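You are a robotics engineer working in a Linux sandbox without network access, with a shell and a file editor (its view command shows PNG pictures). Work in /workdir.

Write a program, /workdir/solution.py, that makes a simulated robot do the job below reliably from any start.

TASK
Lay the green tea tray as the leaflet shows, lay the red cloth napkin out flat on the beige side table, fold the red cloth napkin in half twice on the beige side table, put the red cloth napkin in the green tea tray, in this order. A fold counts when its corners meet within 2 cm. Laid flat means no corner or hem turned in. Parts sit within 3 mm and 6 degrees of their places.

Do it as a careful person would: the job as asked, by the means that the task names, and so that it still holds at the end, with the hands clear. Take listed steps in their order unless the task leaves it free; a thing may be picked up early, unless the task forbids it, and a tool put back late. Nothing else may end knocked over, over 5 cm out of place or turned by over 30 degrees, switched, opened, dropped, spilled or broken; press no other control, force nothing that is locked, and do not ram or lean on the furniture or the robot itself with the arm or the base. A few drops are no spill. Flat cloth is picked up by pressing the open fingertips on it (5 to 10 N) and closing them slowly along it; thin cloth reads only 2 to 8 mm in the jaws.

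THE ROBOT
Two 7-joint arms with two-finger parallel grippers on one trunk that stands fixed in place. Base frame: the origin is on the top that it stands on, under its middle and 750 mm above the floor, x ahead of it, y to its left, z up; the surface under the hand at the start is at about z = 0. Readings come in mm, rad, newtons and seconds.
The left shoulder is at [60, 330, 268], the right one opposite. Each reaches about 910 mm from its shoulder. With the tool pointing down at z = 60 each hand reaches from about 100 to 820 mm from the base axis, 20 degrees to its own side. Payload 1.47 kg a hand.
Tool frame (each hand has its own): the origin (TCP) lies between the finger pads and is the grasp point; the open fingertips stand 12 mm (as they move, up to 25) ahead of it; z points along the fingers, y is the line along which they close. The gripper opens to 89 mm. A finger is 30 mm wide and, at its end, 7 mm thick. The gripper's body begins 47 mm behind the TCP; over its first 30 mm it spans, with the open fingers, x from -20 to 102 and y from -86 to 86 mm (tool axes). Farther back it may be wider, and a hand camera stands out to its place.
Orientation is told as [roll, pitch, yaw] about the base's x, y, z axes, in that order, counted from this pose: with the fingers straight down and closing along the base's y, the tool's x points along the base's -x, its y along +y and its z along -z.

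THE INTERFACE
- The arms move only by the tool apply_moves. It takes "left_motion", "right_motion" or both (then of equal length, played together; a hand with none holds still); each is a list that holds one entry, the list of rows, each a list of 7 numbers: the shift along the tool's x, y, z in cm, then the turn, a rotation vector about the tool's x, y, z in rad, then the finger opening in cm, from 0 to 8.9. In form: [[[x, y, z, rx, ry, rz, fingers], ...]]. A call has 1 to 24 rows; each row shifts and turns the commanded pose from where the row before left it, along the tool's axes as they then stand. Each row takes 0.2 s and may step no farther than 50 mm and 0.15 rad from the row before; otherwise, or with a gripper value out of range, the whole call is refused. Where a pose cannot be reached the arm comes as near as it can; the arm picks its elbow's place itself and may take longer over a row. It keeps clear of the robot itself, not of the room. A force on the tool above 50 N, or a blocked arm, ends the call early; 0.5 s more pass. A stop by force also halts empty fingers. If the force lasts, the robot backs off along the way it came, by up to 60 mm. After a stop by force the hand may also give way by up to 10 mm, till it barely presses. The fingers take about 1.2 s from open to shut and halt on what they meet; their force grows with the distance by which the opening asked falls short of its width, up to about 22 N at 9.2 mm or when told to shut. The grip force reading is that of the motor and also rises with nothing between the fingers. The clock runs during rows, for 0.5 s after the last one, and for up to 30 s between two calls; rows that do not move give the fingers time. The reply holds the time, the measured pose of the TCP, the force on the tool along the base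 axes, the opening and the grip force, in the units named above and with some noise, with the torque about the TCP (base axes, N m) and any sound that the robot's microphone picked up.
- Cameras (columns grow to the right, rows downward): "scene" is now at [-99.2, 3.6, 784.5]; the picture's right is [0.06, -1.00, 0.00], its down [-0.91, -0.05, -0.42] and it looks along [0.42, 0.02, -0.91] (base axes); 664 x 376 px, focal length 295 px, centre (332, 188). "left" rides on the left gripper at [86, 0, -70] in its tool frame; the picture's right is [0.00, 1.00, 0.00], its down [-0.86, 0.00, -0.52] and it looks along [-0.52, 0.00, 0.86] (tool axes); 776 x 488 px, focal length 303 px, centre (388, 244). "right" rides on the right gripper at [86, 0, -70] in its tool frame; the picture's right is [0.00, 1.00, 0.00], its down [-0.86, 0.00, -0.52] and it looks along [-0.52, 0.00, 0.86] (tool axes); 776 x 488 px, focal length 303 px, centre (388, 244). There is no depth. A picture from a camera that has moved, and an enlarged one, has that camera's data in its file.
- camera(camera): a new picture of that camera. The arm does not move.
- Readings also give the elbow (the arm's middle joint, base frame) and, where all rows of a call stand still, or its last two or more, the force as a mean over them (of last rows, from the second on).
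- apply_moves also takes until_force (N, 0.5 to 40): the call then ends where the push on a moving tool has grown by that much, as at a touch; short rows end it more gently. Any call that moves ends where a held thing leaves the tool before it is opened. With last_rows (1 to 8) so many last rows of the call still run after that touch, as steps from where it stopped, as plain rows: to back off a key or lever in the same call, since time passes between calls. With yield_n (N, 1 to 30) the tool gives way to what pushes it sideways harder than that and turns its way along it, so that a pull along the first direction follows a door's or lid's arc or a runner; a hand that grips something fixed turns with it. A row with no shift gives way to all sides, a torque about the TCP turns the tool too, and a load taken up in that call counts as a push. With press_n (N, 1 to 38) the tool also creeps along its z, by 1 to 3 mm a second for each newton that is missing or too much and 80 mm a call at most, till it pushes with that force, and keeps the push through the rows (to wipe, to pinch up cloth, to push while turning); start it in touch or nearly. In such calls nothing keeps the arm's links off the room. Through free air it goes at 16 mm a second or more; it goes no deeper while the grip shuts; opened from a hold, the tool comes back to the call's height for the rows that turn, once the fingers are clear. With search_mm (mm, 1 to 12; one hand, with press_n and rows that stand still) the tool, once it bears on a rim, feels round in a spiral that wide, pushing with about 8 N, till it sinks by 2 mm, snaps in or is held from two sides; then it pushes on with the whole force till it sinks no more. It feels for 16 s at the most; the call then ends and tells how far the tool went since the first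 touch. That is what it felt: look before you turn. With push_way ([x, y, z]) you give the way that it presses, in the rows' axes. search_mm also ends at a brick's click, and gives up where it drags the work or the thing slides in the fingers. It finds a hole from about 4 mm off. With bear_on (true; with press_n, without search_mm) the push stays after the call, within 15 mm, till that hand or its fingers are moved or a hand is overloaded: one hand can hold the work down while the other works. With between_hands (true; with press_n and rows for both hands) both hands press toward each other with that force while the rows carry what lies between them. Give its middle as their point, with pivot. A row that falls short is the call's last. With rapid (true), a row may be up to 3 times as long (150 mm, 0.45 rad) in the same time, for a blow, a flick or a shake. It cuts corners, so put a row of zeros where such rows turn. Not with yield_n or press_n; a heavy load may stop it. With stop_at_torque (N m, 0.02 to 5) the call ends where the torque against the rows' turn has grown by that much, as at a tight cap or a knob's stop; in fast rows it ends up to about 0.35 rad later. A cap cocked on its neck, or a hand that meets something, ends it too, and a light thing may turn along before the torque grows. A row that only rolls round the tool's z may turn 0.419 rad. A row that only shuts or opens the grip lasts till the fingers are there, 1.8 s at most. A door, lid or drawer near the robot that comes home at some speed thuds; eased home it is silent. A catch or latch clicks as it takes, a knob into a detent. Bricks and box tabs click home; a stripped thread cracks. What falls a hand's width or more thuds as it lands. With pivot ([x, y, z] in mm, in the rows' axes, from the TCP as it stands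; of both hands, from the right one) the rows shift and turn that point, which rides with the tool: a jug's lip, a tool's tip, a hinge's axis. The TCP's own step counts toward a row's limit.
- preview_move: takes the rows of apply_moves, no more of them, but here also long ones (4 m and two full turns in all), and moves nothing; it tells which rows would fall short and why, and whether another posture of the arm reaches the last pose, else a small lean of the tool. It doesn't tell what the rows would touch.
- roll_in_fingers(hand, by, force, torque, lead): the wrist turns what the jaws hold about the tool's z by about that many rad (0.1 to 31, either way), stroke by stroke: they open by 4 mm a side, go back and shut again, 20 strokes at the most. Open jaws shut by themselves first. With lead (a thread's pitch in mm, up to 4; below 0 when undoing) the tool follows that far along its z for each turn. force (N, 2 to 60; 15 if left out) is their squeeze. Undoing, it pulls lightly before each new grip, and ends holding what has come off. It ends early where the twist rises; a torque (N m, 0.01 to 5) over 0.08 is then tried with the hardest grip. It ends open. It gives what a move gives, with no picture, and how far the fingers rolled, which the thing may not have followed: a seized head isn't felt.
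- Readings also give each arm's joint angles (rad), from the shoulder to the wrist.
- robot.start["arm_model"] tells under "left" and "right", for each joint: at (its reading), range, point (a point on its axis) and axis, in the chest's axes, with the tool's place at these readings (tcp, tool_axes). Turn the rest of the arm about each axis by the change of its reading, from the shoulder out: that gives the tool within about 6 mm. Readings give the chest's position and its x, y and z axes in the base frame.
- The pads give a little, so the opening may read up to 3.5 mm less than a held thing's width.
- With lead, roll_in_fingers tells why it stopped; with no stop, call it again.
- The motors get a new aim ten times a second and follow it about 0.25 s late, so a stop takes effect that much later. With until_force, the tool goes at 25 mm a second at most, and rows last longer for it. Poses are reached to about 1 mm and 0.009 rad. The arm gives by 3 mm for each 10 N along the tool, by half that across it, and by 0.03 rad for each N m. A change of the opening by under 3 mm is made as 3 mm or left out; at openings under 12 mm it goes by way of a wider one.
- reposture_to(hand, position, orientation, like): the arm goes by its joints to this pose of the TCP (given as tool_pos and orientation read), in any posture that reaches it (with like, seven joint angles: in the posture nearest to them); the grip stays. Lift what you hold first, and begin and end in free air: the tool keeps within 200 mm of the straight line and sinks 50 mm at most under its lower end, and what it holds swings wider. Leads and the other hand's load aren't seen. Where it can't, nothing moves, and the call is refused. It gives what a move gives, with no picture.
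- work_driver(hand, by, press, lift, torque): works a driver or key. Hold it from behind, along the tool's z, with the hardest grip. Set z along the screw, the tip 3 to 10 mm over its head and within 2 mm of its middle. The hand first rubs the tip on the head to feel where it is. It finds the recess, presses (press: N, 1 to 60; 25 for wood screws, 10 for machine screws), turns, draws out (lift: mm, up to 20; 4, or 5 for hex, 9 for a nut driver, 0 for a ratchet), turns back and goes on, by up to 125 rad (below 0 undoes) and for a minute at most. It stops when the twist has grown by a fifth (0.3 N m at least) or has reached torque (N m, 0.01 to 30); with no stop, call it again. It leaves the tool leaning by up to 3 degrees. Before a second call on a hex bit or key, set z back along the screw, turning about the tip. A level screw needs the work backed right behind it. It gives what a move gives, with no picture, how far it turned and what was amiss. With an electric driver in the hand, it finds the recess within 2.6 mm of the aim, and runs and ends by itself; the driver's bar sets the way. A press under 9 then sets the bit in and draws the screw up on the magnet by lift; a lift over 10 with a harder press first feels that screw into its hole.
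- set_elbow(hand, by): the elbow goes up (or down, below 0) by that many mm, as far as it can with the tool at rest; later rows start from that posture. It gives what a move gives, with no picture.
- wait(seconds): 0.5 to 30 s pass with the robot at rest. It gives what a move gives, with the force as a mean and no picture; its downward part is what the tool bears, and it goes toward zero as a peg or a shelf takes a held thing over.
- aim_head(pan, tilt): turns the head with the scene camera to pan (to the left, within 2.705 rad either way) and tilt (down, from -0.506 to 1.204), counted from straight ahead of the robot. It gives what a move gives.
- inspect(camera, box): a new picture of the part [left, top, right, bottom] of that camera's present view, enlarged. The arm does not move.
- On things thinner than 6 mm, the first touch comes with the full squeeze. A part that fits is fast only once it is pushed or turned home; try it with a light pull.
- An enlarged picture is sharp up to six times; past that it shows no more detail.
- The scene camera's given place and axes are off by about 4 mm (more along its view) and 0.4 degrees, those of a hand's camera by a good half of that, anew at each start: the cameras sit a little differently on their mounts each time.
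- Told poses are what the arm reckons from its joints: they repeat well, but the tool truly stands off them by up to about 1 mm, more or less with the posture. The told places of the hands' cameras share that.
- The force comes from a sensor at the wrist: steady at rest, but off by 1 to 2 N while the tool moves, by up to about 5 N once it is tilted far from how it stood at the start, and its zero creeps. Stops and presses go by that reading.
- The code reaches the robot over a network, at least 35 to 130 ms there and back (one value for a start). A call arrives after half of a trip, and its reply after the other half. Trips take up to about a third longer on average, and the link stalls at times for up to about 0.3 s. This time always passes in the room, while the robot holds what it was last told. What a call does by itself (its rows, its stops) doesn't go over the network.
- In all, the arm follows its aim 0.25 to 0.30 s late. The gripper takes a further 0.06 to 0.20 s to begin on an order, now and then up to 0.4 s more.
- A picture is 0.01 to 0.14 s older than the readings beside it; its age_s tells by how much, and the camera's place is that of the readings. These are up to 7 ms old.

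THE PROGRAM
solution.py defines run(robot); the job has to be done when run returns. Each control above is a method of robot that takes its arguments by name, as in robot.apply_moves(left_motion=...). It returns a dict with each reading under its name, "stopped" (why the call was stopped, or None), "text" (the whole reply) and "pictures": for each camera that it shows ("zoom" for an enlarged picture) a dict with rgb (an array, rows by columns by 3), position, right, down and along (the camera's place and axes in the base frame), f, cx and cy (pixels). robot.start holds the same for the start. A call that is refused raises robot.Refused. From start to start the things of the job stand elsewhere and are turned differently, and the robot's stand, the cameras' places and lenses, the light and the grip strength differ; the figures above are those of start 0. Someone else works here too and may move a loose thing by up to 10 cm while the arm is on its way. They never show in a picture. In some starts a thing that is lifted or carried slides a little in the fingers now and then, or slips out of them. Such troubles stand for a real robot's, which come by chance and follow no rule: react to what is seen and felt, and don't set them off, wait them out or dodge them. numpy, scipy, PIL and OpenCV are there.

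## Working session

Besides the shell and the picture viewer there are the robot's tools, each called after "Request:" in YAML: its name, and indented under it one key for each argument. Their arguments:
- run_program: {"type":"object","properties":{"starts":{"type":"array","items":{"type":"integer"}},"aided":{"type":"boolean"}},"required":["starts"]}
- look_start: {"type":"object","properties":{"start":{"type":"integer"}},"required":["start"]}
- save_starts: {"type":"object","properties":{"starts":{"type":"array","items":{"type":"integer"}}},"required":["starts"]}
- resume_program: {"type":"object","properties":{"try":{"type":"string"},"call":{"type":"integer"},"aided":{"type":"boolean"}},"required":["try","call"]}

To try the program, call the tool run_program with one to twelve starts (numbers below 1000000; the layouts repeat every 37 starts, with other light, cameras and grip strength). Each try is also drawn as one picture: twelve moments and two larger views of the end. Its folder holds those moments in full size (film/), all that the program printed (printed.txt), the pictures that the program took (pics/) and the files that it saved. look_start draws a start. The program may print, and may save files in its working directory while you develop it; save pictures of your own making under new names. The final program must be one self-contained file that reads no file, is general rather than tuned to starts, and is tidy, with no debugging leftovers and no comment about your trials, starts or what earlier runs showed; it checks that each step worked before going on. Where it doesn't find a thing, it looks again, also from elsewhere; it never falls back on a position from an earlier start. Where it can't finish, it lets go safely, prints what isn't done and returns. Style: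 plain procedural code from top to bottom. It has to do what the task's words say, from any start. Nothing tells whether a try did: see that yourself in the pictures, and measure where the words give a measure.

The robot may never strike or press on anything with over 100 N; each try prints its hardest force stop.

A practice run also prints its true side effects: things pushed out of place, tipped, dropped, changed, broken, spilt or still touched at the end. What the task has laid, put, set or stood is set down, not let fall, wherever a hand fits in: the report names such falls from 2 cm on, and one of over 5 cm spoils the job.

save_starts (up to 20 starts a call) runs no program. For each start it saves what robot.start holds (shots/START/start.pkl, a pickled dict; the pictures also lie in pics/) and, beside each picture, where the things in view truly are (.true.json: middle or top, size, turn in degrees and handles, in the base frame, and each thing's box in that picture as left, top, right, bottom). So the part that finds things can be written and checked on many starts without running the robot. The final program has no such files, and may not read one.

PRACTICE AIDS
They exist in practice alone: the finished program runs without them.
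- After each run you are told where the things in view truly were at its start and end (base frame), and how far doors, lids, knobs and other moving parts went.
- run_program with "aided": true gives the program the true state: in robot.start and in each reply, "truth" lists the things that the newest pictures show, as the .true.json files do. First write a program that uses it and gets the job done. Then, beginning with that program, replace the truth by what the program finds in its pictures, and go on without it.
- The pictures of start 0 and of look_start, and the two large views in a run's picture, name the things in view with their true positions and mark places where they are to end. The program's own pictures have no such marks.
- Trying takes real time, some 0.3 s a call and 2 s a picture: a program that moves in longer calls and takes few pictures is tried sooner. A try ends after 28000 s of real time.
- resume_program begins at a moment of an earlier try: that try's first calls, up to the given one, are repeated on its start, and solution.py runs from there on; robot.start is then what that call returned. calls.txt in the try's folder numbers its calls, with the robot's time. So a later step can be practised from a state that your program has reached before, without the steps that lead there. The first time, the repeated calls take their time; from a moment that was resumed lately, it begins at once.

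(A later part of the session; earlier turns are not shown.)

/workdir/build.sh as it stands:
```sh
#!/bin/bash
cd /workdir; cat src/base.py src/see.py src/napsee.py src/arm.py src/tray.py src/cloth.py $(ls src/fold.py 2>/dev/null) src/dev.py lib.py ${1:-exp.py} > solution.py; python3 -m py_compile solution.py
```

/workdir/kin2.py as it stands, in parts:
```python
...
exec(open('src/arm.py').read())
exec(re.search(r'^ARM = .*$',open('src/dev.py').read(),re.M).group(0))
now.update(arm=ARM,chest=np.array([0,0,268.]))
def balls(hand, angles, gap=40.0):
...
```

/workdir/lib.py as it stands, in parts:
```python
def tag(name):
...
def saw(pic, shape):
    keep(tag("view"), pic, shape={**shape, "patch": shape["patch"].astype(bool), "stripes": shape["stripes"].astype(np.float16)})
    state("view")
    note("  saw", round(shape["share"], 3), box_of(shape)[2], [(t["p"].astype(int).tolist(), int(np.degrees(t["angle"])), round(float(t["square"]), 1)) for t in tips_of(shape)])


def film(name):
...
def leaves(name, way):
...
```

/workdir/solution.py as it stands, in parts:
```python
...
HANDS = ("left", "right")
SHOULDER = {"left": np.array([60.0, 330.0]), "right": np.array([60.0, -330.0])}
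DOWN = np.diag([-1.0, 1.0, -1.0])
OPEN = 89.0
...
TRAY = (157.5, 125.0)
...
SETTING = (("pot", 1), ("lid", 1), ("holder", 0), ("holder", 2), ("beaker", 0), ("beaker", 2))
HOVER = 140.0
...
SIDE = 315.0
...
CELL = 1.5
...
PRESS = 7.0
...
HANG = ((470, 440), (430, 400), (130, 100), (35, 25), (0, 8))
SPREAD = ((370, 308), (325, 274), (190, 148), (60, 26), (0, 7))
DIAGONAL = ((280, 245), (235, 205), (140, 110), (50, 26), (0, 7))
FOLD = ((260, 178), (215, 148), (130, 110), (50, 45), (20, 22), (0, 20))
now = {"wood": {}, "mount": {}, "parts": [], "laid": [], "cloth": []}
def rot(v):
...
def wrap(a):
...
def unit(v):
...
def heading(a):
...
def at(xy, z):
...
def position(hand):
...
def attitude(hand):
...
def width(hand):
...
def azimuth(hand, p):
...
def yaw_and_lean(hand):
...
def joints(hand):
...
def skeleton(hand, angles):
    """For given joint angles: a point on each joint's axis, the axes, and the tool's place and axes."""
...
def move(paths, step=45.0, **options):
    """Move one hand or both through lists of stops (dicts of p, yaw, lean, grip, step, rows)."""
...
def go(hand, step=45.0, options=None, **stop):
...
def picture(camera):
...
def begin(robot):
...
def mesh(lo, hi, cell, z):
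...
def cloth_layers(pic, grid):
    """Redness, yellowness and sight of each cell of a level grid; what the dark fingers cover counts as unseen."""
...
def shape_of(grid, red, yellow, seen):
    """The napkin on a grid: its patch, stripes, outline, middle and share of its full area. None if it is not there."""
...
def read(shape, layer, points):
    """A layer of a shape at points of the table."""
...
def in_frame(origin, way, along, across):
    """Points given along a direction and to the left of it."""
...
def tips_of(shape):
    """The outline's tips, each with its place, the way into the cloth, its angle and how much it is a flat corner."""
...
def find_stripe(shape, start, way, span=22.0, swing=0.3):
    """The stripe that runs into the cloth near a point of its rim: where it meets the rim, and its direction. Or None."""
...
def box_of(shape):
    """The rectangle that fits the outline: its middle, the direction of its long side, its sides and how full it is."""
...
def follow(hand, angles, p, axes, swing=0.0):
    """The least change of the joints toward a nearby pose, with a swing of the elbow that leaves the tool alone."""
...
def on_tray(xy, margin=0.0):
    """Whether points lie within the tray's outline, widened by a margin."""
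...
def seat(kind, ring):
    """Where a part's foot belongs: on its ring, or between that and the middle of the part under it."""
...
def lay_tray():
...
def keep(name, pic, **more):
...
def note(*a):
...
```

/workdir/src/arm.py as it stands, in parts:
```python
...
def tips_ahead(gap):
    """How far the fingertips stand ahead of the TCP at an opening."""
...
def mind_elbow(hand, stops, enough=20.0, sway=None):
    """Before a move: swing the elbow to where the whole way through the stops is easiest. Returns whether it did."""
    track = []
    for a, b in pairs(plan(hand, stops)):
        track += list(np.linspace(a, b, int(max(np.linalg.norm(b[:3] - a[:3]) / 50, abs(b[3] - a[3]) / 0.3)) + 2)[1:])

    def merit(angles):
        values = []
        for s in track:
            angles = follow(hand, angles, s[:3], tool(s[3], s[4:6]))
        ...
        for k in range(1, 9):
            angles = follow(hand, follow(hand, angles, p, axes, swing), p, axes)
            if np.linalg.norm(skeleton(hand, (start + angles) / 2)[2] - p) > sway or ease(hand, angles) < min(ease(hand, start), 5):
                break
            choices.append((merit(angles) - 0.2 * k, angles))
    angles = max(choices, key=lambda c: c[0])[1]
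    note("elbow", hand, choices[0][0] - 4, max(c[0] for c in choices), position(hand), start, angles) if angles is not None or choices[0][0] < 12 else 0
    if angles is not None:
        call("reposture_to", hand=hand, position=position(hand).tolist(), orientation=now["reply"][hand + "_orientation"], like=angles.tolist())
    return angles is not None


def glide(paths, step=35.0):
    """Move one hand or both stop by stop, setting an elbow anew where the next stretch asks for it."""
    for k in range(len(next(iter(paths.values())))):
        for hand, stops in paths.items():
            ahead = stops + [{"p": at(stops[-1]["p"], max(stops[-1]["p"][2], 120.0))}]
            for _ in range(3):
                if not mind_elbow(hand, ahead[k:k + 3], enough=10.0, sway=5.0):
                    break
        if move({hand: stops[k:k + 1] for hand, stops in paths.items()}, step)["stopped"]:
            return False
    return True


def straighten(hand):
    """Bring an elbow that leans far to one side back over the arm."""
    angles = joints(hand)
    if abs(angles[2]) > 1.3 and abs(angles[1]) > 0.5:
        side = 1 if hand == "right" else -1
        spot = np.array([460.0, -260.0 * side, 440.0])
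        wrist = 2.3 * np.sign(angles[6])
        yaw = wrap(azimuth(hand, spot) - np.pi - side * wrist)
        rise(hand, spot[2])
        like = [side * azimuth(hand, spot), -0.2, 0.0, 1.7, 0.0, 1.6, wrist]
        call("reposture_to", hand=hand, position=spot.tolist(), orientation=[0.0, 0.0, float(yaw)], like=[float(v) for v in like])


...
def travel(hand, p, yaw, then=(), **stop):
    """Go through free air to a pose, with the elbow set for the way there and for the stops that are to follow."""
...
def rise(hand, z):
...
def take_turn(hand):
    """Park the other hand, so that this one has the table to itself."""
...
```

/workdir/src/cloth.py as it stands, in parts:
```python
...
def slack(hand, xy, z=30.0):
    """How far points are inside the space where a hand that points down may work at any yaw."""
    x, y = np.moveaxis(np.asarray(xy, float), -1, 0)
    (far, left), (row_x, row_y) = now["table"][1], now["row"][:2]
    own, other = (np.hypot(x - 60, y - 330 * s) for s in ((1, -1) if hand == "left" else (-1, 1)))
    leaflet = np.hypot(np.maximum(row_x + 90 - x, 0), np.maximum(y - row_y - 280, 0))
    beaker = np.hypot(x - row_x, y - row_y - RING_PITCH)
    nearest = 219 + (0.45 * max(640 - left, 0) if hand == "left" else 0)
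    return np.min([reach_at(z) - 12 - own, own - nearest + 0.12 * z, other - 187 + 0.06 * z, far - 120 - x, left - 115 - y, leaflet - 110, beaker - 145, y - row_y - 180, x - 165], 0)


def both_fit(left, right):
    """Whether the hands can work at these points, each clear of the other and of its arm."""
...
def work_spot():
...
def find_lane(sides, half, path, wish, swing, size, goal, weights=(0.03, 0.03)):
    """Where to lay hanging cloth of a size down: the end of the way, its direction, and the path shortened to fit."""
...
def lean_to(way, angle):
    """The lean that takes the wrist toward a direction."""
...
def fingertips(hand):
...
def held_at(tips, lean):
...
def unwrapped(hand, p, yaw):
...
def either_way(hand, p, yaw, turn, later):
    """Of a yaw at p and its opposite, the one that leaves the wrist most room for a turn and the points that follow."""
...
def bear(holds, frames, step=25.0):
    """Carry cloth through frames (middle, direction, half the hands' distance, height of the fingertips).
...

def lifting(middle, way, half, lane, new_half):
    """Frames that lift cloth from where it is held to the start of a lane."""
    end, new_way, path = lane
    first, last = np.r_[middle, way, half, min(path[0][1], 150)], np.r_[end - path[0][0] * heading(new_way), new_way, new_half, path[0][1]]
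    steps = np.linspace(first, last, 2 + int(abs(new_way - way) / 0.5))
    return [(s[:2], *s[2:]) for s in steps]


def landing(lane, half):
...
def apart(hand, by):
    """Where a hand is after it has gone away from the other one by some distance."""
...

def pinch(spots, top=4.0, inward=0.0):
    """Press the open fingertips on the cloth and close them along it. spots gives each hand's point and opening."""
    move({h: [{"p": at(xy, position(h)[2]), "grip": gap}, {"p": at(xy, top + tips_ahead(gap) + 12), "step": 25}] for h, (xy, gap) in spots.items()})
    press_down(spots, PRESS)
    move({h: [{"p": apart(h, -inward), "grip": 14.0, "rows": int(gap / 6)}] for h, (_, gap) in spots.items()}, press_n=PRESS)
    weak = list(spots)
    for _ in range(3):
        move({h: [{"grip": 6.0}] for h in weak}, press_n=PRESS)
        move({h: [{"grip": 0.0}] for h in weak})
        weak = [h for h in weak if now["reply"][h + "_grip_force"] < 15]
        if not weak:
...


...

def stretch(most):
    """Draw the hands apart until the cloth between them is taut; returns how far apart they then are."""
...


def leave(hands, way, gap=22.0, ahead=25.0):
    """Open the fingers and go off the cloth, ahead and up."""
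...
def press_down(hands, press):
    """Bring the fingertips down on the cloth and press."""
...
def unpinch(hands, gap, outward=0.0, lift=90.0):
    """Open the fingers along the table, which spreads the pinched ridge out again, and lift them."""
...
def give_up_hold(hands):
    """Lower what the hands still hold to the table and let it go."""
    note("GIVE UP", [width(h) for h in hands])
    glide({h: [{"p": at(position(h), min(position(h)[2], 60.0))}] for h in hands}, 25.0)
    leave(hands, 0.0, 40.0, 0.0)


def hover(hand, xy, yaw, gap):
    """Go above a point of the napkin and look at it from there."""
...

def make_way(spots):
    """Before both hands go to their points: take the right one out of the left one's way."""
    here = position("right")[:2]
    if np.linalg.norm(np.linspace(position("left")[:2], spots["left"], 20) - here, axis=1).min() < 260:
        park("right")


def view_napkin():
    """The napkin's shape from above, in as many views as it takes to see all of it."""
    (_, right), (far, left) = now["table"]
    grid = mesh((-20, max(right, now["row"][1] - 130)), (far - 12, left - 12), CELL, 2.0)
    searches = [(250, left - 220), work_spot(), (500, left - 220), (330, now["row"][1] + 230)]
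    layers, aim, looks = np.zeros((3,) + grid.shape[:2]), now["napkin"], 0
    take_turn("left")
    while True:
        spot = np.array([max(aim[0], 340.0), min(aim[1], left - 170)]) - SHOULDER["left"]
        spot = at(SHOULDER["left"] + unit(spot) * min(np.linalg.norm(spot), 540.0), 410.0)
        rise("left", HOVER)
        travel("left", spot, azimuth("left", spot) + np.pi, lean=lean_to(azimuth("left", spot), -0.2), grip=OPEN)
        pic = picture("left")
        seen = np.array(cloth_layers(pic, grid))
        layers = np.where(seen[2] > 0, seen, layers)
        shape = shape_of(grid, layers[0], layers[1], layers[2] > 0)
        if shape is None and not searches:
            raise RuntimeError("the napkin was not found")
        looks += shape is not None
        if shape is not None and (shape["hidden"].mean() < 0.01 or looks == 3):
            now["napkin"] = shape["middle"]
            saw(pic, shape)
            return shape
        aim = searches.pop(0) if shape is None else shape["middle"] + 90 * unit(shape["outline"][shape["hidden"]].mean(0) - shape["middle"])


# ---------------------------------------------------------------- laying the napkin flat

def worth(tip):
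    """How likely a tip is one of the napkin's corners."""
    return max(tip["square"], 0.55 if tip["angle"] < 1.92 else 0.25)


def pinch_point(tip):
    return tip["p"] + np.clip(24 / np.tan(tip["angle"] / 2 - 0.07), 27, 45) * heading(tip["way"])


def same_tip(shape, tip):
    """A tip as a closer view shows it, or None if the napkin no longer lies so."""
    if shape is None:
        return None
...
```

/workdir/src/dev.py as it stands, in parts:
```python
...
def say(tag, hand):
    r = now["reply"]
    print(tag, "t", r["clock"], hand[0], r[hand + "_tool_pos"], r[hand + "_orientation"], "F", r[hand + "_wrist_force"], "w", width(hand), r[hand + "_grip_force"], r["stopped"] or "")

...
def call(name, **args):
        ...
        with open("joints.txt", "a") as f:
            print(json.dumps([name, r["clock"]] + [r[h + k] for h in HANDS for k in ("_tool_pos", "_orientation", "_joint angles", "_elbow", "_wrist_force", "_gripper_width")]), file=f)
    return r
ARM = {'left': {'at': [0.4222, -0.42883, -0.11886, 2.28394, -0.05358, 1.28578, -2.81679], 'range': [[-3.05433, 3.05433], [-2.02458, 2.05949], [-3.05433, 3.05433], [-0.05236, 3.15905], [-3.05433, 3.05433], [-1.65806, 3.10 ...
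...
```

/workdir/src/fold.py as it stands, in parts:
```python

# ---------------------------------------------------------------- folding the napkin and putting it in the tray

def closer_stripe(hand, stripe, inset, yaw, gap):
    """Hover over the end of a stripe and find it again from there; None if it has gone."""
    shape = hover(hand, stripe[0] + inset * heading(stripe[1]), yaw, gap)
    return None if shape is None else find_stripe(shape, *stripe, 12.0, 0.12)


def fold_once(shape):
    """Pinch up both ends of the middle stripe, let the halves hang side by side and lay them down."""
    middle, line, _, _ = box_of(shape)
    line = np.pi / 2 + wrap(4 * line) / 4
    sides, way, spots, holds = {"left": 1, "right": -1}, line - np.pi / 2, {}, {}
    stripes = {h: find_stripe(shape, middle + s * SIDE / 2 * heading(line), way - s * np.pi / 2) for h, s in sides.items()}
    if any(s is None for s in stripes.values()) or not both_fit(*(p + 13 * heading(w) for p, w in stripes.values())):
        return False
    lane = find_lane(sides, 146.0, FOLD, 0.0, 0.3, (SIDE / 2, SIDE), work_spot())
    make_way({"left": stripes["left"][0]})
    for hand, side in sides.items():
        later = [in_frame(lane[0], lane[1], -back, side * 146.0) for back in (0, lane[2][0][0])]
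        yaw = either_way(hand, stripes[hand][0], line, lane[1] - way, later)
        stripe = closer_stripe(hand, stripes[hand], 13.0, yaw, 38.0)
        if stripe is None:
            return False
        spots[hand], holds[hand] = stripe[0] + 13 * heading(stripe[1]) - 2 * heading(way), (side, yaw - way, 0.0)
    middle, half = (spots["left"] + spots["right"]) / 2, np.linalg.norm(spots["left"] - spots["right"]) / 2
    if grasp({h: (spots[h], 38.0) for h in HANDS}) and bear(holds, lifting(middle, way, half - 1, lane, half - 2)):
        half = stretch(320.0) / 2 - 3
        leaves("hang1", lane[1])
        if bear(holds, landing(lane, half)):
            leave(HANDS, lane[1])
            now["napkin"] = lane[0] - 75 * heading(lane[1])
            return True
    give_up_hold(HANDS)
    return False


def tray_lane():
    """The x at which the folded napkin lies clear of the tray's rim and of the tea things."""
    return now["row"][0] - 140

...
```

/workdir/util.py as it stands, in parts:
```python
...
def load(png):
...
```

```bash
cd /workdir; cp -r src src_0810; python3 - <<'E'
import re
# ---- arm
s=open('src/arm.py').read()
s=s.replace('''    """Before a move: swing the elbow to where the whole way through the stops is easiest. Returns whether it did."""''','''    """Before a move: swing the elbow to where the whole way through the stops is easiest. Returns how easy it then is."""''')
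s=s.replace('''like=angles.tolist())
    return angles is not None
''','''like=angles.tolist())
    return merit(joints(hand))
''')
i,j=s.index('def glide'),s.index('def straighten')
s=s[:i]+'''def glide(paths, step=35.0):
    """Move one hand or both stop by stop, setting an elbow anew where the next stretches ask for it."""
    ahead = {h: stops + [{"p": at(stops[-1]["p"], max(stops[-1]["p"][2], 120.0))}] for h, stops in paths.items()}
    for k in range(len(next(iter(paths.values())))):
        for _ in range(4):
            if min([mind_elbow(h, ahead[h][k:k + 3], enough=10.0, sway=5.0) for h in paths]) > 2:
                break
            if move({h: [{"p": 0.75 * position(h) + 0.25 * paths[h][k]["p"]}] for h in paths}, step)["stopped"]:
                return False
        if move({h: stops[k:k + 1] for h, stops in paths.items()}, step)["stopped"]:
            return False
    return True


'''+s[j:]
open('src/arm.py','w').write(s)

# ---- cloth
s=open('src/cloth.py').read()
s=s.replace("(0.45 * max(640 - left, 0)","(0.2 * max(640 - left, 0)")
i,j=s.index('def pinch('),s.index('def stretch')
s=s[:i]+'''def pinch(spots, gap, top=4.0, inward=0.0):
    """Press the open fingertips on the cloth, close them along it and lift a little. Returns the widths that they hold."""
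    move({h: [{"p": at(xy, position(h)[2]), "grip": gap}, {"p": at(xy, top + tips_ahead(gap) + 12), "step": 25}] for h, xy in spots.items()})
    press_down(spots, PRESS)
    move({h: [{"p": apart(h, -inward), "grip": 14.0, "rows": int(gap / 6)}] for h in spots}, press_n=PRESS)
    weak = list(spots)
    for _ in range(3):
        move({h: [{"grip": 6.0}] for h in weak}, press_n=PRESS)
        move({h: [{"grip": 0.0}] for h in weak})
        weak = [h for h in weak if now["reply"][h + "_grip_force"] < 15]
        if not weak:
            break
    move({h: [{"p": position(h) + [0, 0, 8], "step": 8}] for h in spots})
    note("pinch", {h: (width(h), now["reply"][h + "_grip_force"], gap) for h in spots})
    return np.array([width(h) for h in spots])


def grasp(spots):
    """Pinch up tips of the napkin, again and wider where the fingers come up empty. Returns whether all hands hold it."""
    for gap in (46.0, 54.0):
        pinch(spots, gap, 22.0)
        spots = {h: xy for h, xy in spots.items() if width(h) < 1.4}
        if not spots:
            return True
    return False


'''+s[j:]
s=s.replace('''    """Lower what the hands still hold to the table and let it go."""
    note("GIVE UP", [width(h) for h in hands])
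''','''    """Lower what the hands still hold to the table and let it go."""
    note("GIVE UP", [width(h) for h in hands])
    now["folds"] = []
''')
i,j=s.index('def view_napkin'),len(s)
s=s[:i]+'''def view_napkin():
    """The napkin's shape from above, in as many views as it takes to see all of it."""
    (_, right), (far, left) = now["table"]
    grid = mesh((-20, max(right, now["row"][1] - 160)), (far - 12, left - 12), CELL, 2.0)
    searches = [(250, left - 220), work_spot(), (500, left - 220), (330, now["row"][1] + 100)]
    layers, aim, looks = np.zeros((3,) + grid.shape[:2]), now["napkin"], 0
    while True:
        hand = "left" if aim[1] > now["row"][1] + 200 else "right"
        spot = np.array([max(aim[0], 340.0), min(aim[1], left - 170)]) - SHOULDER[hand]
        spot = at(SHOULDER[hand] + unit(spot) * min(np.linalg.norm(spot), 540.0), 410.0)
        take_turn(hand)
        rise(hand, HOVER)
        travel(hand, spot, azimuth(hand, spot) + np.pi, lean=lean_to(azimuth(hand, spot), -0.2), grip=OPEN)
        pic = picture(hand)
        seen = np.array(cloth_layers(pic, grid))
        layers = np.where(seen[2] > 0, seen, layers)
        shape = shape_of(grid, layers[0], layers[1], layers[2] > 0)
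        if shape is None and not searches:
            raise RuntimeError("the napkin was not found")
        looks += shape is not None
        if shape is not None and (shape["hidden"].mean() < 0.01 or looks == 3):
            now["napkin"] = shape["middle"]
            saw(pic, shape)
            return shape
        aim = searches.pop(0) if shape is None else shape["middle"] + 90 * unit(shape["outline"][shape["hidden"]].mean(0) - shape["middle"])


# ---------------------------------------------------------------- laying the napkin flat

def worth(tip):
    """How likely a tip is one of the napkin's corners."""
    return max(tip["square"], 0.55 if tip["angle"] < 1.92 else 0.25)


def pinch_point(tip):
    return tip["p"] + np.clip(24 / np.tan(tip["angle"] / 2 - 0.07), 27, 45) * heading(tip["way"])


def hem_point(tip, side):
    """Where a flat corner is pinched so that the ridge stands square to the hem that is to be held."""
    return in_frame(tip["p"], tip["way"] - side * np.pi / 4, 13.0, side * 38.0)


def same_tip(shape, tip):
    """A tip as a closer view shows it, or None if the napkin no longer lies so."""
    if shape is None:
        return None
    near = [t for t in tips_of(shape) if np.linalg.norm(t["p"] - tip["p"]) < 18 and abs(wrap(t["way"] - tip["way"])) < 0.5]
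    return near[0] if near else (tip if read(shape, "patch", [pinch_point(tip)])[0] > 0.5 and np.linalg.norm(shape["outline"] - tip["p"], axis=1).min() < 15 else None)


def facing(shape, left, right):
    """For two points of the rim: the way from the napkin's body to the line through them, and each hand's side of that way."""
    line = np.arctan2(*(left - right)[::-1])
    side = 1 if (left - shape["middle"]) @ heading(line - np.pi / 2) > 0 else -1
    return line - side * np.pi / 2, {"left": side, "right": -side}


def hang_by(tip):
    """Lift the napkin by one tip until it hangs free, and draw it out along the table."""
    p = pinch_point(tip)
    hand = "left" if slack("left", p) > min(slack("right", p), 0) else "right"
    lane = find_lane({hand: 0}, 0.0, HANG, -np.pi / 2 if hand == "left" else np.pi / 2, 1.5, (420, 120), work_spot())
    end, way, path = lane
    turn = wrap(way + np.pi - tip["way"])
    yaw = either_way(hand, p, tip["way"], turn, [end - path[0][0] * heading(way), end])
    take_turn(hand)
    tip = same_tip(hover(hand, p, yaw, 46.0), tip)
    if tip is None:
        return
    p, holds, now["folds"] = pinch_point(tip), {hand: (0, yaw + turn - way, 0.0)}, []
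    if not (grasp({hand: p}) and bear(holds, lifting(p, way - turn, 0.0, lane, 0.0), 35.0) and not film("hung") and bear(holds, landing(lane, 0.0))):
        return give_up_hold([hand])
    leave([hand], way, 40.0, 0.0)
    now["napkin"] = end - 190 * heading(way)


def spread_by_tips(shape, tips):
    """Lift the napkin by two tips, draw it taut between them and lay it down with its body trailing."""
    spots, holds = {h: pinch_point(tips[h]) for h in HANDS}, {}
    way, sides = facing(shape, *spots.values())
    lane = find_lane(sides, 142.0, SPREAD, (1 - sides["left"]) * np.pi / 2, 0.6, (SIDE, SIDE), work_spot())
    make_way(spots["left"])
    for hand, side in sides.items():
        turn = wrap(way + np.pi + side * np.pi / 4 - tips[hand]["way"]) + wrap(lane[1] - way)
        yaw = either_way(hand, spots[hand], tips[hand]["way"], turn, lane_ends(lane, side * 142.0))
        tip = same_tip(hover(hand, spots[hand], yaw, 46.0), tips[hand])
        if tip is None:
            return
        spots[hand], holds[hand] = pinch_point(tip), (side, yaw + turn - lane[1], 0.0)
    now["folds"] = []
    half = np.linalg.norm(spots["left"] - spots["right"]) / 2
    if not (grasp(spots) and bear(holds, lifting(*held_line(sides, lane), lane, np.clip(half - 8, 112, 130)), 35.0)):
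        return give_up_hold(HANDS)
    half = stretch(330.0) / 2 - 4
    film("taut")
    if half > 157:
        lane = find_lane(sides, 200.0, DIAGONAL, lane[1], 0.45, (230, 300), work_spot())
        bear(holds, [(lane[0] - lane[2][0][0] * heading(lane[1]), lane[1], half, lane[2][0][1])])
        half = stretch(420.0) / 2 - 4
    note("taut", 2 * half + 8)
    if not bear(holds, landing(lane, half)):
        return give_up_hold(HANDS)
    leave(HANDS, lane[1], 30.0, 10.0)
    now["napkin"] = lane[0] - 135 * heading(lane[1])


def spread_by_hem(shape, tips):
    """Lift the napkin by a hem that lies straight, and lay it down again with its body trailing."""
    way, sides = facing(shape, *(tips[h]["p"] for h in HANDS))
    lane = find_lane(sides, 112.0, SPREAD, (1 - sides["left"]) * np.pi / 2, 0.6, (SIDE, SIDE), work_spot())
    spots, holds = {h: hem_point(tips[h], sides[h]) for h in HANDS}, {}
    make_way(spots["left"])
    for hand, side in sides.items():
        ridge = tips[hand]["way"] - side * np.pi / 4
        turn = wrap(way + np.pi - ridge) + wrap(lane[1] - way)
        yaw = either_way(hand, spots[hand], ridge, turn, lane_ends(lane, side * 112.0))
        tip = same_tip(hover(hand, spots[hand], yaw, 44.0), tips[hand])
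        if tip is None:
            return
        spots[hand], holds[hand] = hem_point(tip, side), (side, yaw + turn - lane[1], 0.0)
    if pinch(spots, 44.0, 8.0, 17.0).min() < 1.4:
        return unpinch(HANDS, 44.0, 20.0)
    now["folds"] = []
    middle, way, half = held_line(sides, lane)
    if not bear(holds, lifting(middle, way, half, lane, half), 35.0):
        return give_up_hold(HANDS)
    half = stretch(260.0) / 2 - 3
    note("taut", 2 * half + 6)
    film("taut")
    if not bear(holds, landing(lane, half)):
        return give_up_hold(HANDS)
    unpinch(HANDS, 44.0, 24.0)
    now["napkin"] = lane[0] - 140 * heading(lane[1])


def rate_pair(shape, left, right):
    """How promising it is to spread the napkin by two tips, and the way to do it."""
    distance, across = np.linalg.norm(left["p"] - right["p"]), unit(left["p"] - right["p"])[1]
    if across < -0.2 or distance < 225:
        return 0.0, None
    way, sides = facing(shape, left["p"], right["p"])
    askew = max(abs(wrap(way + np.pi + s * np.pi / 4 - t["way"])) for t, s in zip((left, right), sides.values()))
    if 280 < distance < 330 and askew < 0.35 and min(left["square"], right["square"]) > 0.55:
        if both_fit(hem_point(left, sides["left"]), hem_point(right, sides["right"])):
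            return 3.0 + left["square"] + right["square"] + 0.2 * across, spread_by_hem
    if not both_fit(pinch_point(left), pinch_point(right)) or (distance > 375 and shape["share"] > 0.65):
        return 0.0, None
    return worth(left) + worth(right) + (0.7 if 265 < distance < 335 else 0.2 if distance > 375 else 0.0) + 0.1 * across, spread_by_tips


def unfold(shape):
    """One step toward a flat napkin: spread it by the two likeliest corners, or else hang it by one."""
    tips = [t for t in tips_of(shape) if all(np.cos(t["way"] - fold) > 0 for fold in now["folds"])]
    choices = [(*rate_pair(shape, a, b), {"left": a, "right": b}) for a in tips for b in tips]
    value, spread, pair = max(choices, key=lambda c: c[0], default=(0.0, None, None))
    if value > 1.25:
        note(spread.__name__.upper(), value, [t["p"] for t in pair.values()])
        return spread(shape, pair)
    inner = [{"p": p, "way": np.arctan2(*(shape["middle"] - p)[::-1]), "angle": np.pi, "square": 0.0} for p in shape["outline"][::12]]
    reachable = [t for t in tips + inner if max(slack(h, pinch_point(t)) for h in HANDS) > 0]
    if not reachable:
        raise RuntimeError("the napkin lies out of reach")
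    tip = max(reachable, key=lambda t: worth(t) - 0.2 * t["angle"] + np.linalg.norm(t["p"] - shape["middle"]) / 400)
    note("HANG", tip["p"], worth(tip))
    hang_by(tip)


def lies_flat(shape):
    corners = [t for t in tips_of(shape) if t["square"] > 0.75 and t["angle"] < 1.95]
    return len(corners) == 4 and shape["share"] > 0.935
'''
s=s.replace('''def make_way(spots):
    """Before both hands go to their points: take the right one out of the left one's way."""
    here = position("right")[:2]
    if np.linalg.norm(np.linspace(position("left")[:2], spots["left"], 20) - here, axis=1).min() < 260:''','''def make_way(xy):
    """Before both hands go to their points: take the right one out of the left one's way to xy."""
    if np.linalg.norm(np.linspace(position("left")[:2], xy, 20) - position("right")[:2], axis=1).min() < 260:''')
s=s.replace('''def lifting(middle''','''def lane_ends(lane, aside):
    return [in_frame(lane[0], lane[1], -back, aside) for back in (0, lane[2][0][0])]


def held_line(sides, lane):
    """The middle between the hands' fingertips, the way that they face (within half a turn of a lane's) and half their distance."""
    left, right = fingertips("left")[:2], fingertips("right")[:2]
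    way = np.arctan2(*(left - right)[::-1]) - sides["left"] * np.pi / 2
    return (left + right) / 2, lane[1] + wrap(way - lane[1]), np.linalg.norm(left - right) / 2


def lifting(middle''')
open('src/cloth.py','w').write(s)

open('src/fold.py','w').write('''
# ---------------------------------------------------------------- folding the napkin and putting it in the tray

def closer_stripe(hand, stripe, inset, yaw, gap):
    """Hover over the end of a stripe and find it again from there; None if it has gone."""
    shape = hover(hand, stripe[0] + inset * heading(stripe[1]), yaw, gap)
    return None if shape is None else find_stripe(shape, *stripe, 12.0, 0.12)


def fold_once(shape):
    """Pinch up both ends of the middle stripe, let the halves hang side by side and lay them down.

    Returns whether the napkin lay so that it could be tried.
    """
    middle, line, _, _ = box_of(shape)
    line = np.pi / 2 + wrap(4 * line) / 4
    sides, way, spots, holds = {"left": 1, "right": -1}, line - np.pi / 2, {}, {}
    stripes = {h: find_stripe(shape, middle + s * SIDE / 2 * heading(line), way - s * np.pi / 2) for h, s in sides.items()}
    if any(s is None for s in stripes.values()) or not both_fit(*(p + 13 * heading(w) for p, w in stripes.values())):
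        return False
    lane = find_lane(sides, 146.0, FOLD, 0.0, 0.3, (SIDE / 2, SIDE), work_spot())
    make_way(stripes["left"][0])
    for hand, side in sides.items():
        yaw = either_way(hand, stripes[hand][0], line, lane[1] - way, lane_ends(lane, side * 146.0))
        stripe = closer_stripe(hand, stripes[hand], 13.0, yaw, 38.0)
        if stripe is None:
            return True
        spots[hand], holds[hand] = stripe[0] + 13 * heading(stripe[1]) - 1.0 * heading(way), (side, yaw - way, 0.0)
    widths = pinch(spots, 38.0)
    for h in HANDS: keep(tag("fold1_" + h[0]), picture(h))
    if widths.min() < 1.7 or widths.max() > 6:
        unpinch(HANDS, 38.0)
        return True
    middle, way, half = held_line(sides, lane)
    if bear(holds, lifting(middle, way, half - 1, lane, half - 2)):
        half = stretch(320.0) / 2 - 3
        leaves("hang1", lane[1])
        if bear(holds, landing(lane, half)):
            leave(HANDS, lane[1])
            now["napkin"], now["folds"] = lane[0] - 75 * heading(lane[1]), [lane[1]]
            return True
    give_up_hold(HANDS)
    return True


def folded_once(shape):
    _, _, (length, breadth), full = box_of(shape)
    return len(now["folds"]) == 1 and 303 < length < 326 and 143 < breadth < 163 and full > 0.945


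def pinch_both_layers(hand, xy, across, gap):
    """Pinch the strip, again a little aside or wider where the ridge does not close up or has only one layer."""
    shifts = [0.0, -4.0, 4.0]
    for _ in range(3):
        held = pinch({hand: xy + shifts[0] * heading(across)}, gap)[0]
        if 2.15 < held < 6:
            return True
        unpinch([hand], gap, 0.0, 30.0)
        shifts, gap = (shifts[1:], gap) if held >= 6 else (shifts, gap + 8)
    return False


def fold_again(strip):
    """Pinch up the strip's middle, at its open edge and at its spine, and lay the halves down toward the tray.

    Returns whether the strip lay so that it could be tried.
    """
    middle, line, (_, breadth), _ = box_of(strip)
    way = wrap(2 * line + np.pi) / 2 - np.pi / 2
    inward, sides = way + np.pi / 2, {"left": 1, "right": -1}
    edge = find_stripe(strip, middle - breadth / 2 * heading(inward), inward)
    if edge is None or abs(inward) > 0.6 or min(slack(h, middle + s * 64 * heading(inward)) for h, s in sides.items()) < 0:
        return False
    lane = find_lane(sides, 63.0, FOLD, -np.pi / 2, 0.3, (SIDE / 2, SIDE / 2), (400.0, max(now["row"][1] + 380, 30.0)), (0.15, 0.1))
    take_turn("right")
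    yaws = {h: unwrapped(h, middle, inward + (s + 1) * np.pi / 2) for h, s in sides.items()}
    edge = closer_stripe("right", edge, 15.0, yaws["right"], 66.0)
    if edge is None or not pinch_both_layers("right", edge[0] + 15 * heading(edge[1]), way, 66.0):
        return True
    leaves("pinched", way)
    keep(tag("pinched_r"), picture("right"))
    open_end = fingertips("right")
    move({"right": [held_at(open_end, lean_to(way, 0.5))]})
    spine = open_end[:2] + max(breadth - 30, 122) * heading(edge[1])
    travel("left", at(spine - 110 * heading(way) + 25 * heading(inward), 140.0), yaws["left"], then=[{"p": at(spine, 27.0)}], grip=58.0)
    move({"left": [{"p": at(spine + 20 * heading(inward), 90.0)}, {"p": at(spine, 70.0)}]}, 12.0, until_force=6.0)
    keep(tag("spine_l"), picture("left"))
    holds = {h: (s, yaws[h] - way, -0.25 * s) for h, s in sides.items()}
    if pinch_both_layers("left", spine, way, 58.0):
        leaves("both", way)
        middle, way, half = held_line(sides, lane)
        if bear(holds, [(middle, way, half, 10.0)] + lifting(middle, way, half, lane, half)) and not leaves("hang2", lane[1]) and bear(holds, landing(lane, half)):
            leaves("laid2", lane[1])
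            part_hands(lane[1])
            now["napkin"], now["folds"] = lane[0] - 75 * heading(lane[1]), [lane[1] + np.pi / 2, lane[1]]
            return True
    glide({h: [{"p": at(position(h), min(position(h)[2], 60.0))}] for h in HANDS}, 25.0)
    part_hands(way)
    return True


def part_hands(way):
    """Let go with two hands that stand close together, and take them apart."""
    move({h: [{"grip": 22.0, "rows": 2}] for h in HANDS})
    move({h: [{"p": position(h) - 40 * attitude(h)[:, 2], "step": 12}, {"p": apart(h, 40.0) - 110 * attitude(h)[:, 2]}] for h in HANDS})
    go("left", p=position("left") + at(-150 * heading(way), 60), lean=(0.0, 0.0))


def folded_twice(shape):
    _, _, sides, full = box_of(shape)
    return len(now["folds"]) == 2 and 128 < sides[1] and sides[0] < 166 and full > 0.9


def front_of(shape):
    """The middle of the folded napkin's last fold, and the way that this side faces."""
    middle, line, _, _ = box_of(shape)
    way = now["folds"][1] + wrap(4 * (line - now["folds"][1])) / 4
    covered = read(shape, "patch", in_frame(middle, way, np.arange(0.0, 130.0, 0.5)[:, None], [-15, 0, 15]))
    return middle + 0.5 * covered.mean(1).sum() * heading(way), way


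def take_ridge(spot):
    """Close the right hand on the ridge that the last fold has left standing, lower each time that it comes up empty."""
    for height in (10.0, 5.0):
        move({"right": [{"p": at(spot, 70.0), "grip": 50.0}, {"p": at(spot, height + tips_ahead(20.0)), "step": 12}]})
        go("right", grip=14.0, rows=3)
        go("right", grip=6.0)
        go("right", grip=0.0)
        leaves("ridge", -np.pi / 2)
        if width("right") > 1.3:
            return True
    return False


def draw_into_tray(shape):
    """Take the napkin by the ridge of its last fold and draw it, low, over the tray's rim."""
    front, way = front_of(shape)
    take_turn("right")
    closer = hover("right", front - 8 * heading(way), way - np.pi / 2, 50.0)
    if closer is None or np.linalg.norm(front_of(closer)[0] - front) > 20:
        return
    spot = front - 8 * heading(way)
    into = now["row"][2] - np.pi / 2
    entry = in_frame(now["row"][:2], into, -TRAY[1] - 25, -140.0)
    pull = np.linalg.norm(entry - spot) / 3
    t = np.linspace(0, 1, 7)[1:, None]
    curve = (1 - t) ** 2 * ((1 + 2 * t) * spot + 3 * t * pull * heading(way)) + t ** 2 * ((3 - 2 * t) * entry - 3 * (1 - t) * pull * heading(into))
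    ways = [np.arctan2(*(b - a)[::-1]) for a, b in zip([spot, *curve], [*curve[1:], entry + 30 * heading(into)])]
    frames = [(p, w, 0.0, 40.0) for p, w in zip(curve, ways)] + [(entry + d * heading(into), into, 0.0, z) for d, z in ((60, 40), (200, 26), (235, 22))]
    holds = {"right": (0, unwrapped("right", spot, way - np.pi / 2) - way, 0.0)}
    if take_ridge(spot):
        bear(holds, frames, 15.0)
        turned = yaw_and_lean("right")[0] + np.pi / 2
        now["napkin"], now["folds"] = position("right")[:2] - 75 * heading(turned), [turned + np.pi / 2, turned]
    leave(["right"], into, 22.0, 0.0)


def in_tray(shape):
    return on_tray(shape["outline"], 2.0).all()


def do_napkin():
    """Look at the napkin and take the step that is due, until it lies folded in the tray."""
    now["napkin"] = np.mean(now["cloth"], 0) if now["cloth"] else work_spot()
    now["cloth"], now["folds"] = [], []
    for _ in range(40):
        time_check()
        shape = view_napkin()
        if in_tray(shape):
            return folded_twice(shape)
        if folded_twice(shape):
            note("CARRY")
            draw_into_tray(shape)
        elif not ((folded_once(shape) and not note("FOLD2") and fold_again(shape)) or (lies_flat(shape) and not note("FOLD1") and fold_once(shape))):
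            unfold(shape)
    return False
''')
s=open('lib.py').read()
s=s.replace('''note("  saw", round(shape["share"], 3), box_of(shape)[2],''','''note("  saw", round(shape["share"], 3), box_of(shape)[2], round(box_of(shape)[3], 3), len(now.get("folds", [])),''')
s+='''

T0 = time.time()


def time_check():
    if time.time() - T0 > LIMIT * 60:
        raise RuntimeError("time is up")
'''
open('lib.py','w').write(s)
E
cat > whole.py <<'E'
LIMIT = 50


def run(robot):
    begin(robot)
    try:
        lay_tray()
        note("TRAY DONE", round((time.time() - T0) / 60, 1))
        print("napkin", do_napkin())
    except Exception as e:
        import traceback
        print("FAILED", traceback.format_exc() if not isinstance(e, RuntimeError) else e)
    note("END", round((time.time() - T0) / 60, 1))
E
./build.sh whole.py; python3 -m pyflakes solution.py 2>/dev/null | head
```

```text
(no output)
```

```bash
cd /workdir; cat > mock.py <<'E'
import sys, pickle, glob, os, numpy as np
os.makedirs('/tmp/mock', exist_ok=True)
src = open('/workdir/solution.py').read()
G = {}
exec(compile(src, 'solution.py', 'exec'), G)
globals().update({k: v for k, v in G.items() if not k.startswith('__')})
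import re
if 'ARM' not in G: exec(re.search(r'^ARM = .*$', open('/workdir/src/dev.py').read(), re.M).group(0))
class Mock:
    class Refused(Exception): pass
    def __init__(s, layers=1.9):
        s.q = {h: np.array(ARM[h]['at']) for h in HANDS}; s.w = {h: 89.0 for h in HANDS}; s.t = 0; s.layers = layers; s.log = []
        now.update(arm=ARM, chest=np.array([0, 0, 268.]))
        s.pose = {h: skeleton(h, s.q[h])[2:] for h in HANDS}
        s.start = s.reply()
    def reply(s, stopped=None):
        r = {'clock': s.t, 'stopped': stopped, 'text': ''}
        for h in HANDS:
            p, A = s.pose[h]
            r.update({h + '_tool_pos': list(p), h + '_orientation': list(Rotation.from_matrix(A @ DOWN).as_euler('xyz')), h + '_gripper_width': max(s.w[h], s.layers), h + '_grip_force': 22.0,
                      h + '_wrist_force': [0, 0, 0], h + '_joint angles': list(s.q[h]), h + '_elbow': list(skeleton(h, s.q[h])[0][3])})
        return r
    def apply_moves(s, left_motion=None, right_motion=None, until_force=None, press_n=None):
        ms = {h: m[0] for h, m in (('left', left_motion), ('right', right_motion)) if m}
        for k in range(len(next(iter(ms.values())))):
            for h, rows in ms.items():
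                row = np.array(rows[k]); p, A = s.pose[h]
                assert np.linalg.norm(row[:3]) <= 5.001 and np.linalg.norm(row[3:6]) <= 0.1501 and 0 <= row[6] <= 8.9001, row
                p, A = p + A @ row[:3] * 10, A @ rot(row[3:6]); p[2] = max(p[2], 25.0)
                for _ in range(3): s.q[h] = follow(h, s.q[h], p, A)
                s.pose[h] = p, A; s.w[h] = row[6] * 10
            s.t += 0.2; s.log.append({h: (s.q[h].copy(), s.pose[h][0].copy(), s.w[h]) for h in HANDS})
            if until_force == 2.5 and k == 1: break
        s.t += 0.5
        return s.reply()
    def reposture_to(s, hand, position, orientation, like=None):
        s.q[hand] = np.array(like); s.pose[hand] = np.array(position), Rotation.from_euler('xyz', orientation).as_matrix() @ DOWN; s.t += 1.3
        return s.reply()
def setup(tray, layers=1.9):
    m = Mock(layers)
    now.update(robot=m, reply=m.start, grip={h: OPEN for h in HANDS}, parts=[], cloth=[], folds=[])
    now['table'] = np.array([tray[0] - 415.0, tray[1] - 260]), np.array([tray[0] + 362.0, tray[1] + 915])
    now['row'] = np.array([tray[0] + 107.5, tray[1], 0.0])
    now['laid'] = []
    now['laid'] = [{'kind': k, 'ring': r, 'foot': seat(k, r), 'off': np.zeros(2)} for k, r in SETTING]
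    for h, p in (('right', [330, -470, 320.]), ('left', [400, 200, 400.])):
        go(h, p=at(position(h), 300.)); travel(h, np.array(p), azimuth(h, p) + np.pi)
    m.log.clear(); m.t = 0
    return m
for n in ('keep', 'film', 'leaves', 'saw', 'note'): G[n] = lambda *a, **k: None
G['picture'] = lambda c: None
def use(shape):
    def hover(hand, xy, yaw, gap):
        rise(hand, 110.0); travel(hand, at(xy, 120.0), yaw, then=[{'p': at(xy, 27.0)}], grip=gap); return shape
    G['hover'] = hover
def load_shape(f):
    sh = pickle.load(open(f, 'rb'))['shape']; return {**sh, 'patch': sh['patch'].astype('f'), 'stripes': sh['stripes'].astype('f')}
exec(re.search(r'def balls.*?(?=def lean_to)', open('/workdir/kin2.py').read(), re.S).group(0))
def audit(m):
    gap = wall = lim = 1e9
    for s in m.log[::2]:
        a, b = balls('left', s['left'][0], s['left'][2]), balls('right', s['right'][0], s['right'][2])
        gap = min(gap, (np.linalg.norm(a[:, None, :3] - b[None, :, :3], axis=-1) - a[:, None, 3] - b[None, :, 3]).min())
        pts, piv, _, _ = skeleton('left', s['left'][0]); wall = min(wall, now['table'][1][1] - (pts[3][1] + 78 * piv[3][1] + 48))
        for h in HANDS:
            r = np.array(ARM[h]['range']); lim = min(lim, (s[h][0] - r[:, 0]).min(), (r[:, 1] - s[h][0]).min())
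    return f'arms {gap:.0f} wall {wall:.0f} joint {lim:.2f} t {m.t:.0f}'
os.chdir('/tmp/mock')
E
cat > t14.py <<'E'
exec(open('/workdir/mock.py').read())
G['note']=lambda *a: print('   ',*a) if a[0] in('HANG','SPREAD_BY_HEM','SPREAD_BY_TIPS','lane','GIVE UP') else None
for f in sorted(glob.glob('/workdir/runs/06[2-6]_start2/*_view.pkl')):
    sh=load_shape(f); use(sh); print(f[-25:],round(sh['share'],2))
    m=setup((372,-434)); unfold(sh); print('  unfold',audit(m))
    if sh['share']>0.95: m=setup((372,-434)); print('  fold1',fold_once(sh),audit(m))
    if 0.45<sh['share']<0.475: m=setup((372,-434),2.7); print('  fold2',fold_again(sh),audit(m))
    if sh['share']<0.26: m=setup((372,-434)); now['folds']=[0,-1.57]; draw_into_tray(sh); print('  carry',audit(m),position('right'))
E
timeout 550 python3 t14.py 2>&1 | cut -c1-200
```

```text
/062_start2/0648_view.pkl 0.85
    SPREAD_BY_HEM 5.198654041955504 [array([311.86310503, 248.6454391 ]), array([275.90740221, -59.70980671])]
    lane [210.  -4.] 3.441592653589793 (370.0, 308) free 4.5681624259783575 lies -16.59936469246017
  unfold arms 66 wall 11 joint 0.14 t 37
/062_start2/0735_view.pkl 0.88
    SPREAD_BY_HEM 5.194622679800529 [array([435.48947111, 223.23808714]), array([508.12926953, -83.65994862])]
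    lane [560. 116.] 0.29999999999999993 (370.0, 308) free 8.427235877455757 lies 7.455567450838998
  unfold arms 74 wall 25 joint 0.50 t 39
/062_start2/0783_view.pkl 0.47
    SPREAD_BY_HEM 5.197399200727584 [array([497.07549396, 182.73199789]), array([ 446.11726109, -130.15883322])]
    lane [560. 116.] 0.29999999999999993 (370.0, 308) free 8.427235877455757 lies 7.455567450838998
  unfold arms 71 wall 26 joint 0.60 t 38
    lane [400. -44.] -1.5707963267948966 (260.0, 178) free 43.10862157305186 lies 32.6028137871059
  fold2 True arms 17 wall 29 joint 0.09 t 47
/062_start2/0858_view.pkl 0.27
    HANG [ 263.85000615 -186.13631114] 0.927421
    lane [ 360. -164.] -1.7207963267948967 (470.0, 440) free 65.27759337006017 lies 40.17373532383749
  unfold arms 115 wall 18 joint 0.84 t 29
/063_start2/0648_view.pkl 0.85
    SPREAD_BY_HEM 5.1986623900287094 [array([311.86310503, 248.6454391 ]), array([276.00624843, -59.82992716])]
    lane [210.  -4.] 3.441592653589793 (370.0, 308) free 4.5681624259783575 lies -16.59936469246017
  unfold arms 65 wall 11 joint 0.14 t 37
/063_start2/0739_view.pkl 0.48
    SPREAD_BY_TIPS 2.344946986232943 [array([342.30000976, 295.37350305]), array([438.76347841,   3.55652562])]
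    lane [570. 116.] 0.29999999999999993 (370.0, 308) free 2.0361306540897885 lies -2.5444325491610016
  unfold arms 94 wall 17 joint 0.30 t 33
/064_start2/0736_view.pkl 0.88
    SPREAD_BY_HEM 5.194484028629027 [array([435.4800794 , 224.74340023]), array([509.10060707, -82.19919014])]
    lane [560. 116.] 0.29999999999999993 (370.0, 308) free 8.427235877455757 lies 7.455567450838998
  unfold arms 74 wall 25 joint 0.50 t 39
/064_start2/0810_view.pkl 0.97
    SPREAD_BY_HEM 5.191546091497804 [array([529.9082023 , 277.28190027]), array([620.24514212, -23.4769744 ])]
    lane [560. 116.] 0.29999999999999993 (370.0, 308) free 8.427235877455757 lies 7.455567450838998
  unfold arms 74 wall 22 joint 0.54 t 40
    lane [470.   6.] -0.3 (260.0, 178) free 4.788699322945281 lies 36.35533138684255
  fold1 True arms 55 wall 29 joint 0.36 t 30
/065_start2/0811_view.pkl 0.97
    SPREAD_BY_HEM 5.191547488724273 [array([529.9229097 , 277.27432739]), array([620.2480476 , -23.47176622])]
    lane [560. 116.] 0.29999999999999993 (370.0, 308) free 8.427235877455757 lies 7.455567450838998
  unfold arms 74 wall 22 joint 0.54 t 40
    lane [470.   6.] -0.3 (260.0, 178) free 4.788699322945281 lies 36.35533138684255
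  fold1 True arms 54 wall 29 joint 0.36 t 30
/065_start2/0831_view.pkl 0.97
    SPREAD_BY_HEM 5.191545621644406 [array([529.92944359, 277.2709135 ]), array([620.25848459, -23.45274967])]
    lane [560. 116.] 0.29999999999999993 (370.0, 308) free 8.427235877455757 lies 7.455567450838998
  unfold arms 74 wall 22 joint 0.54 t 40
    lane [470.   6.] -0.3 (260.0, 178) free 4.788699322945281 lies 36.35533138684255
  fold1 True arms 54 wall 29 joint 0.36 t 30
/066_start2/0811_view.pkl 0.97
    SPREAD_BY_HEM 5.191452599107892 [array([529.9393424 , 277.26568283]), array([620.31105038, -21.84858501])]
    lane [560. 116.] 0.29999999999999993 (370.0, 308) free 8.427235877455757 lies 7.455567450838998
  unfold arms 73 wall 22 joint 0.54 t 40
    lane [470.   6.] -0.3 (260.0, 178) free 4.788699322945281 lies 36.35533138684255
  fold1 True arms 55 wall 29 joint 0.36 t 30
/066_start2/0861_view.pkl 0.47
    SPREAD_BY_HEM 4.824989250149213 [array([424.89560735, 159.40649142]), array([ 305.68783876, -134.34621017])]
    lane [210.  -4.] 3.441592653589793 (370.0, 308) free 4.5681624259783575 lies -16.59936469246017
  unfold arms 73 wall 24 joint 0.13 t 37
    lane [400. -44.] -1.5707963267948966 (260.0, 178) free 43.10862157305186 lies 32.6028137871059
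  fold2 True arms 22 wall 34 joint -0.04 t 47
/066_start2/0967_view.pkl 0.25
    HANG [328.2198519  -72.03662644] 1.0
    lane [ 360. -164.] -1.7207963267948967 (470.0, 440) free 65.27759337006017 lies 40.17373532383749
  unfold arms 174 wall 62 joint 0.84 t 28
  carry arms 220 wall 90 joint 0.25 t 22 [ 339.49999103 -519.00006321  141.00029451]
```

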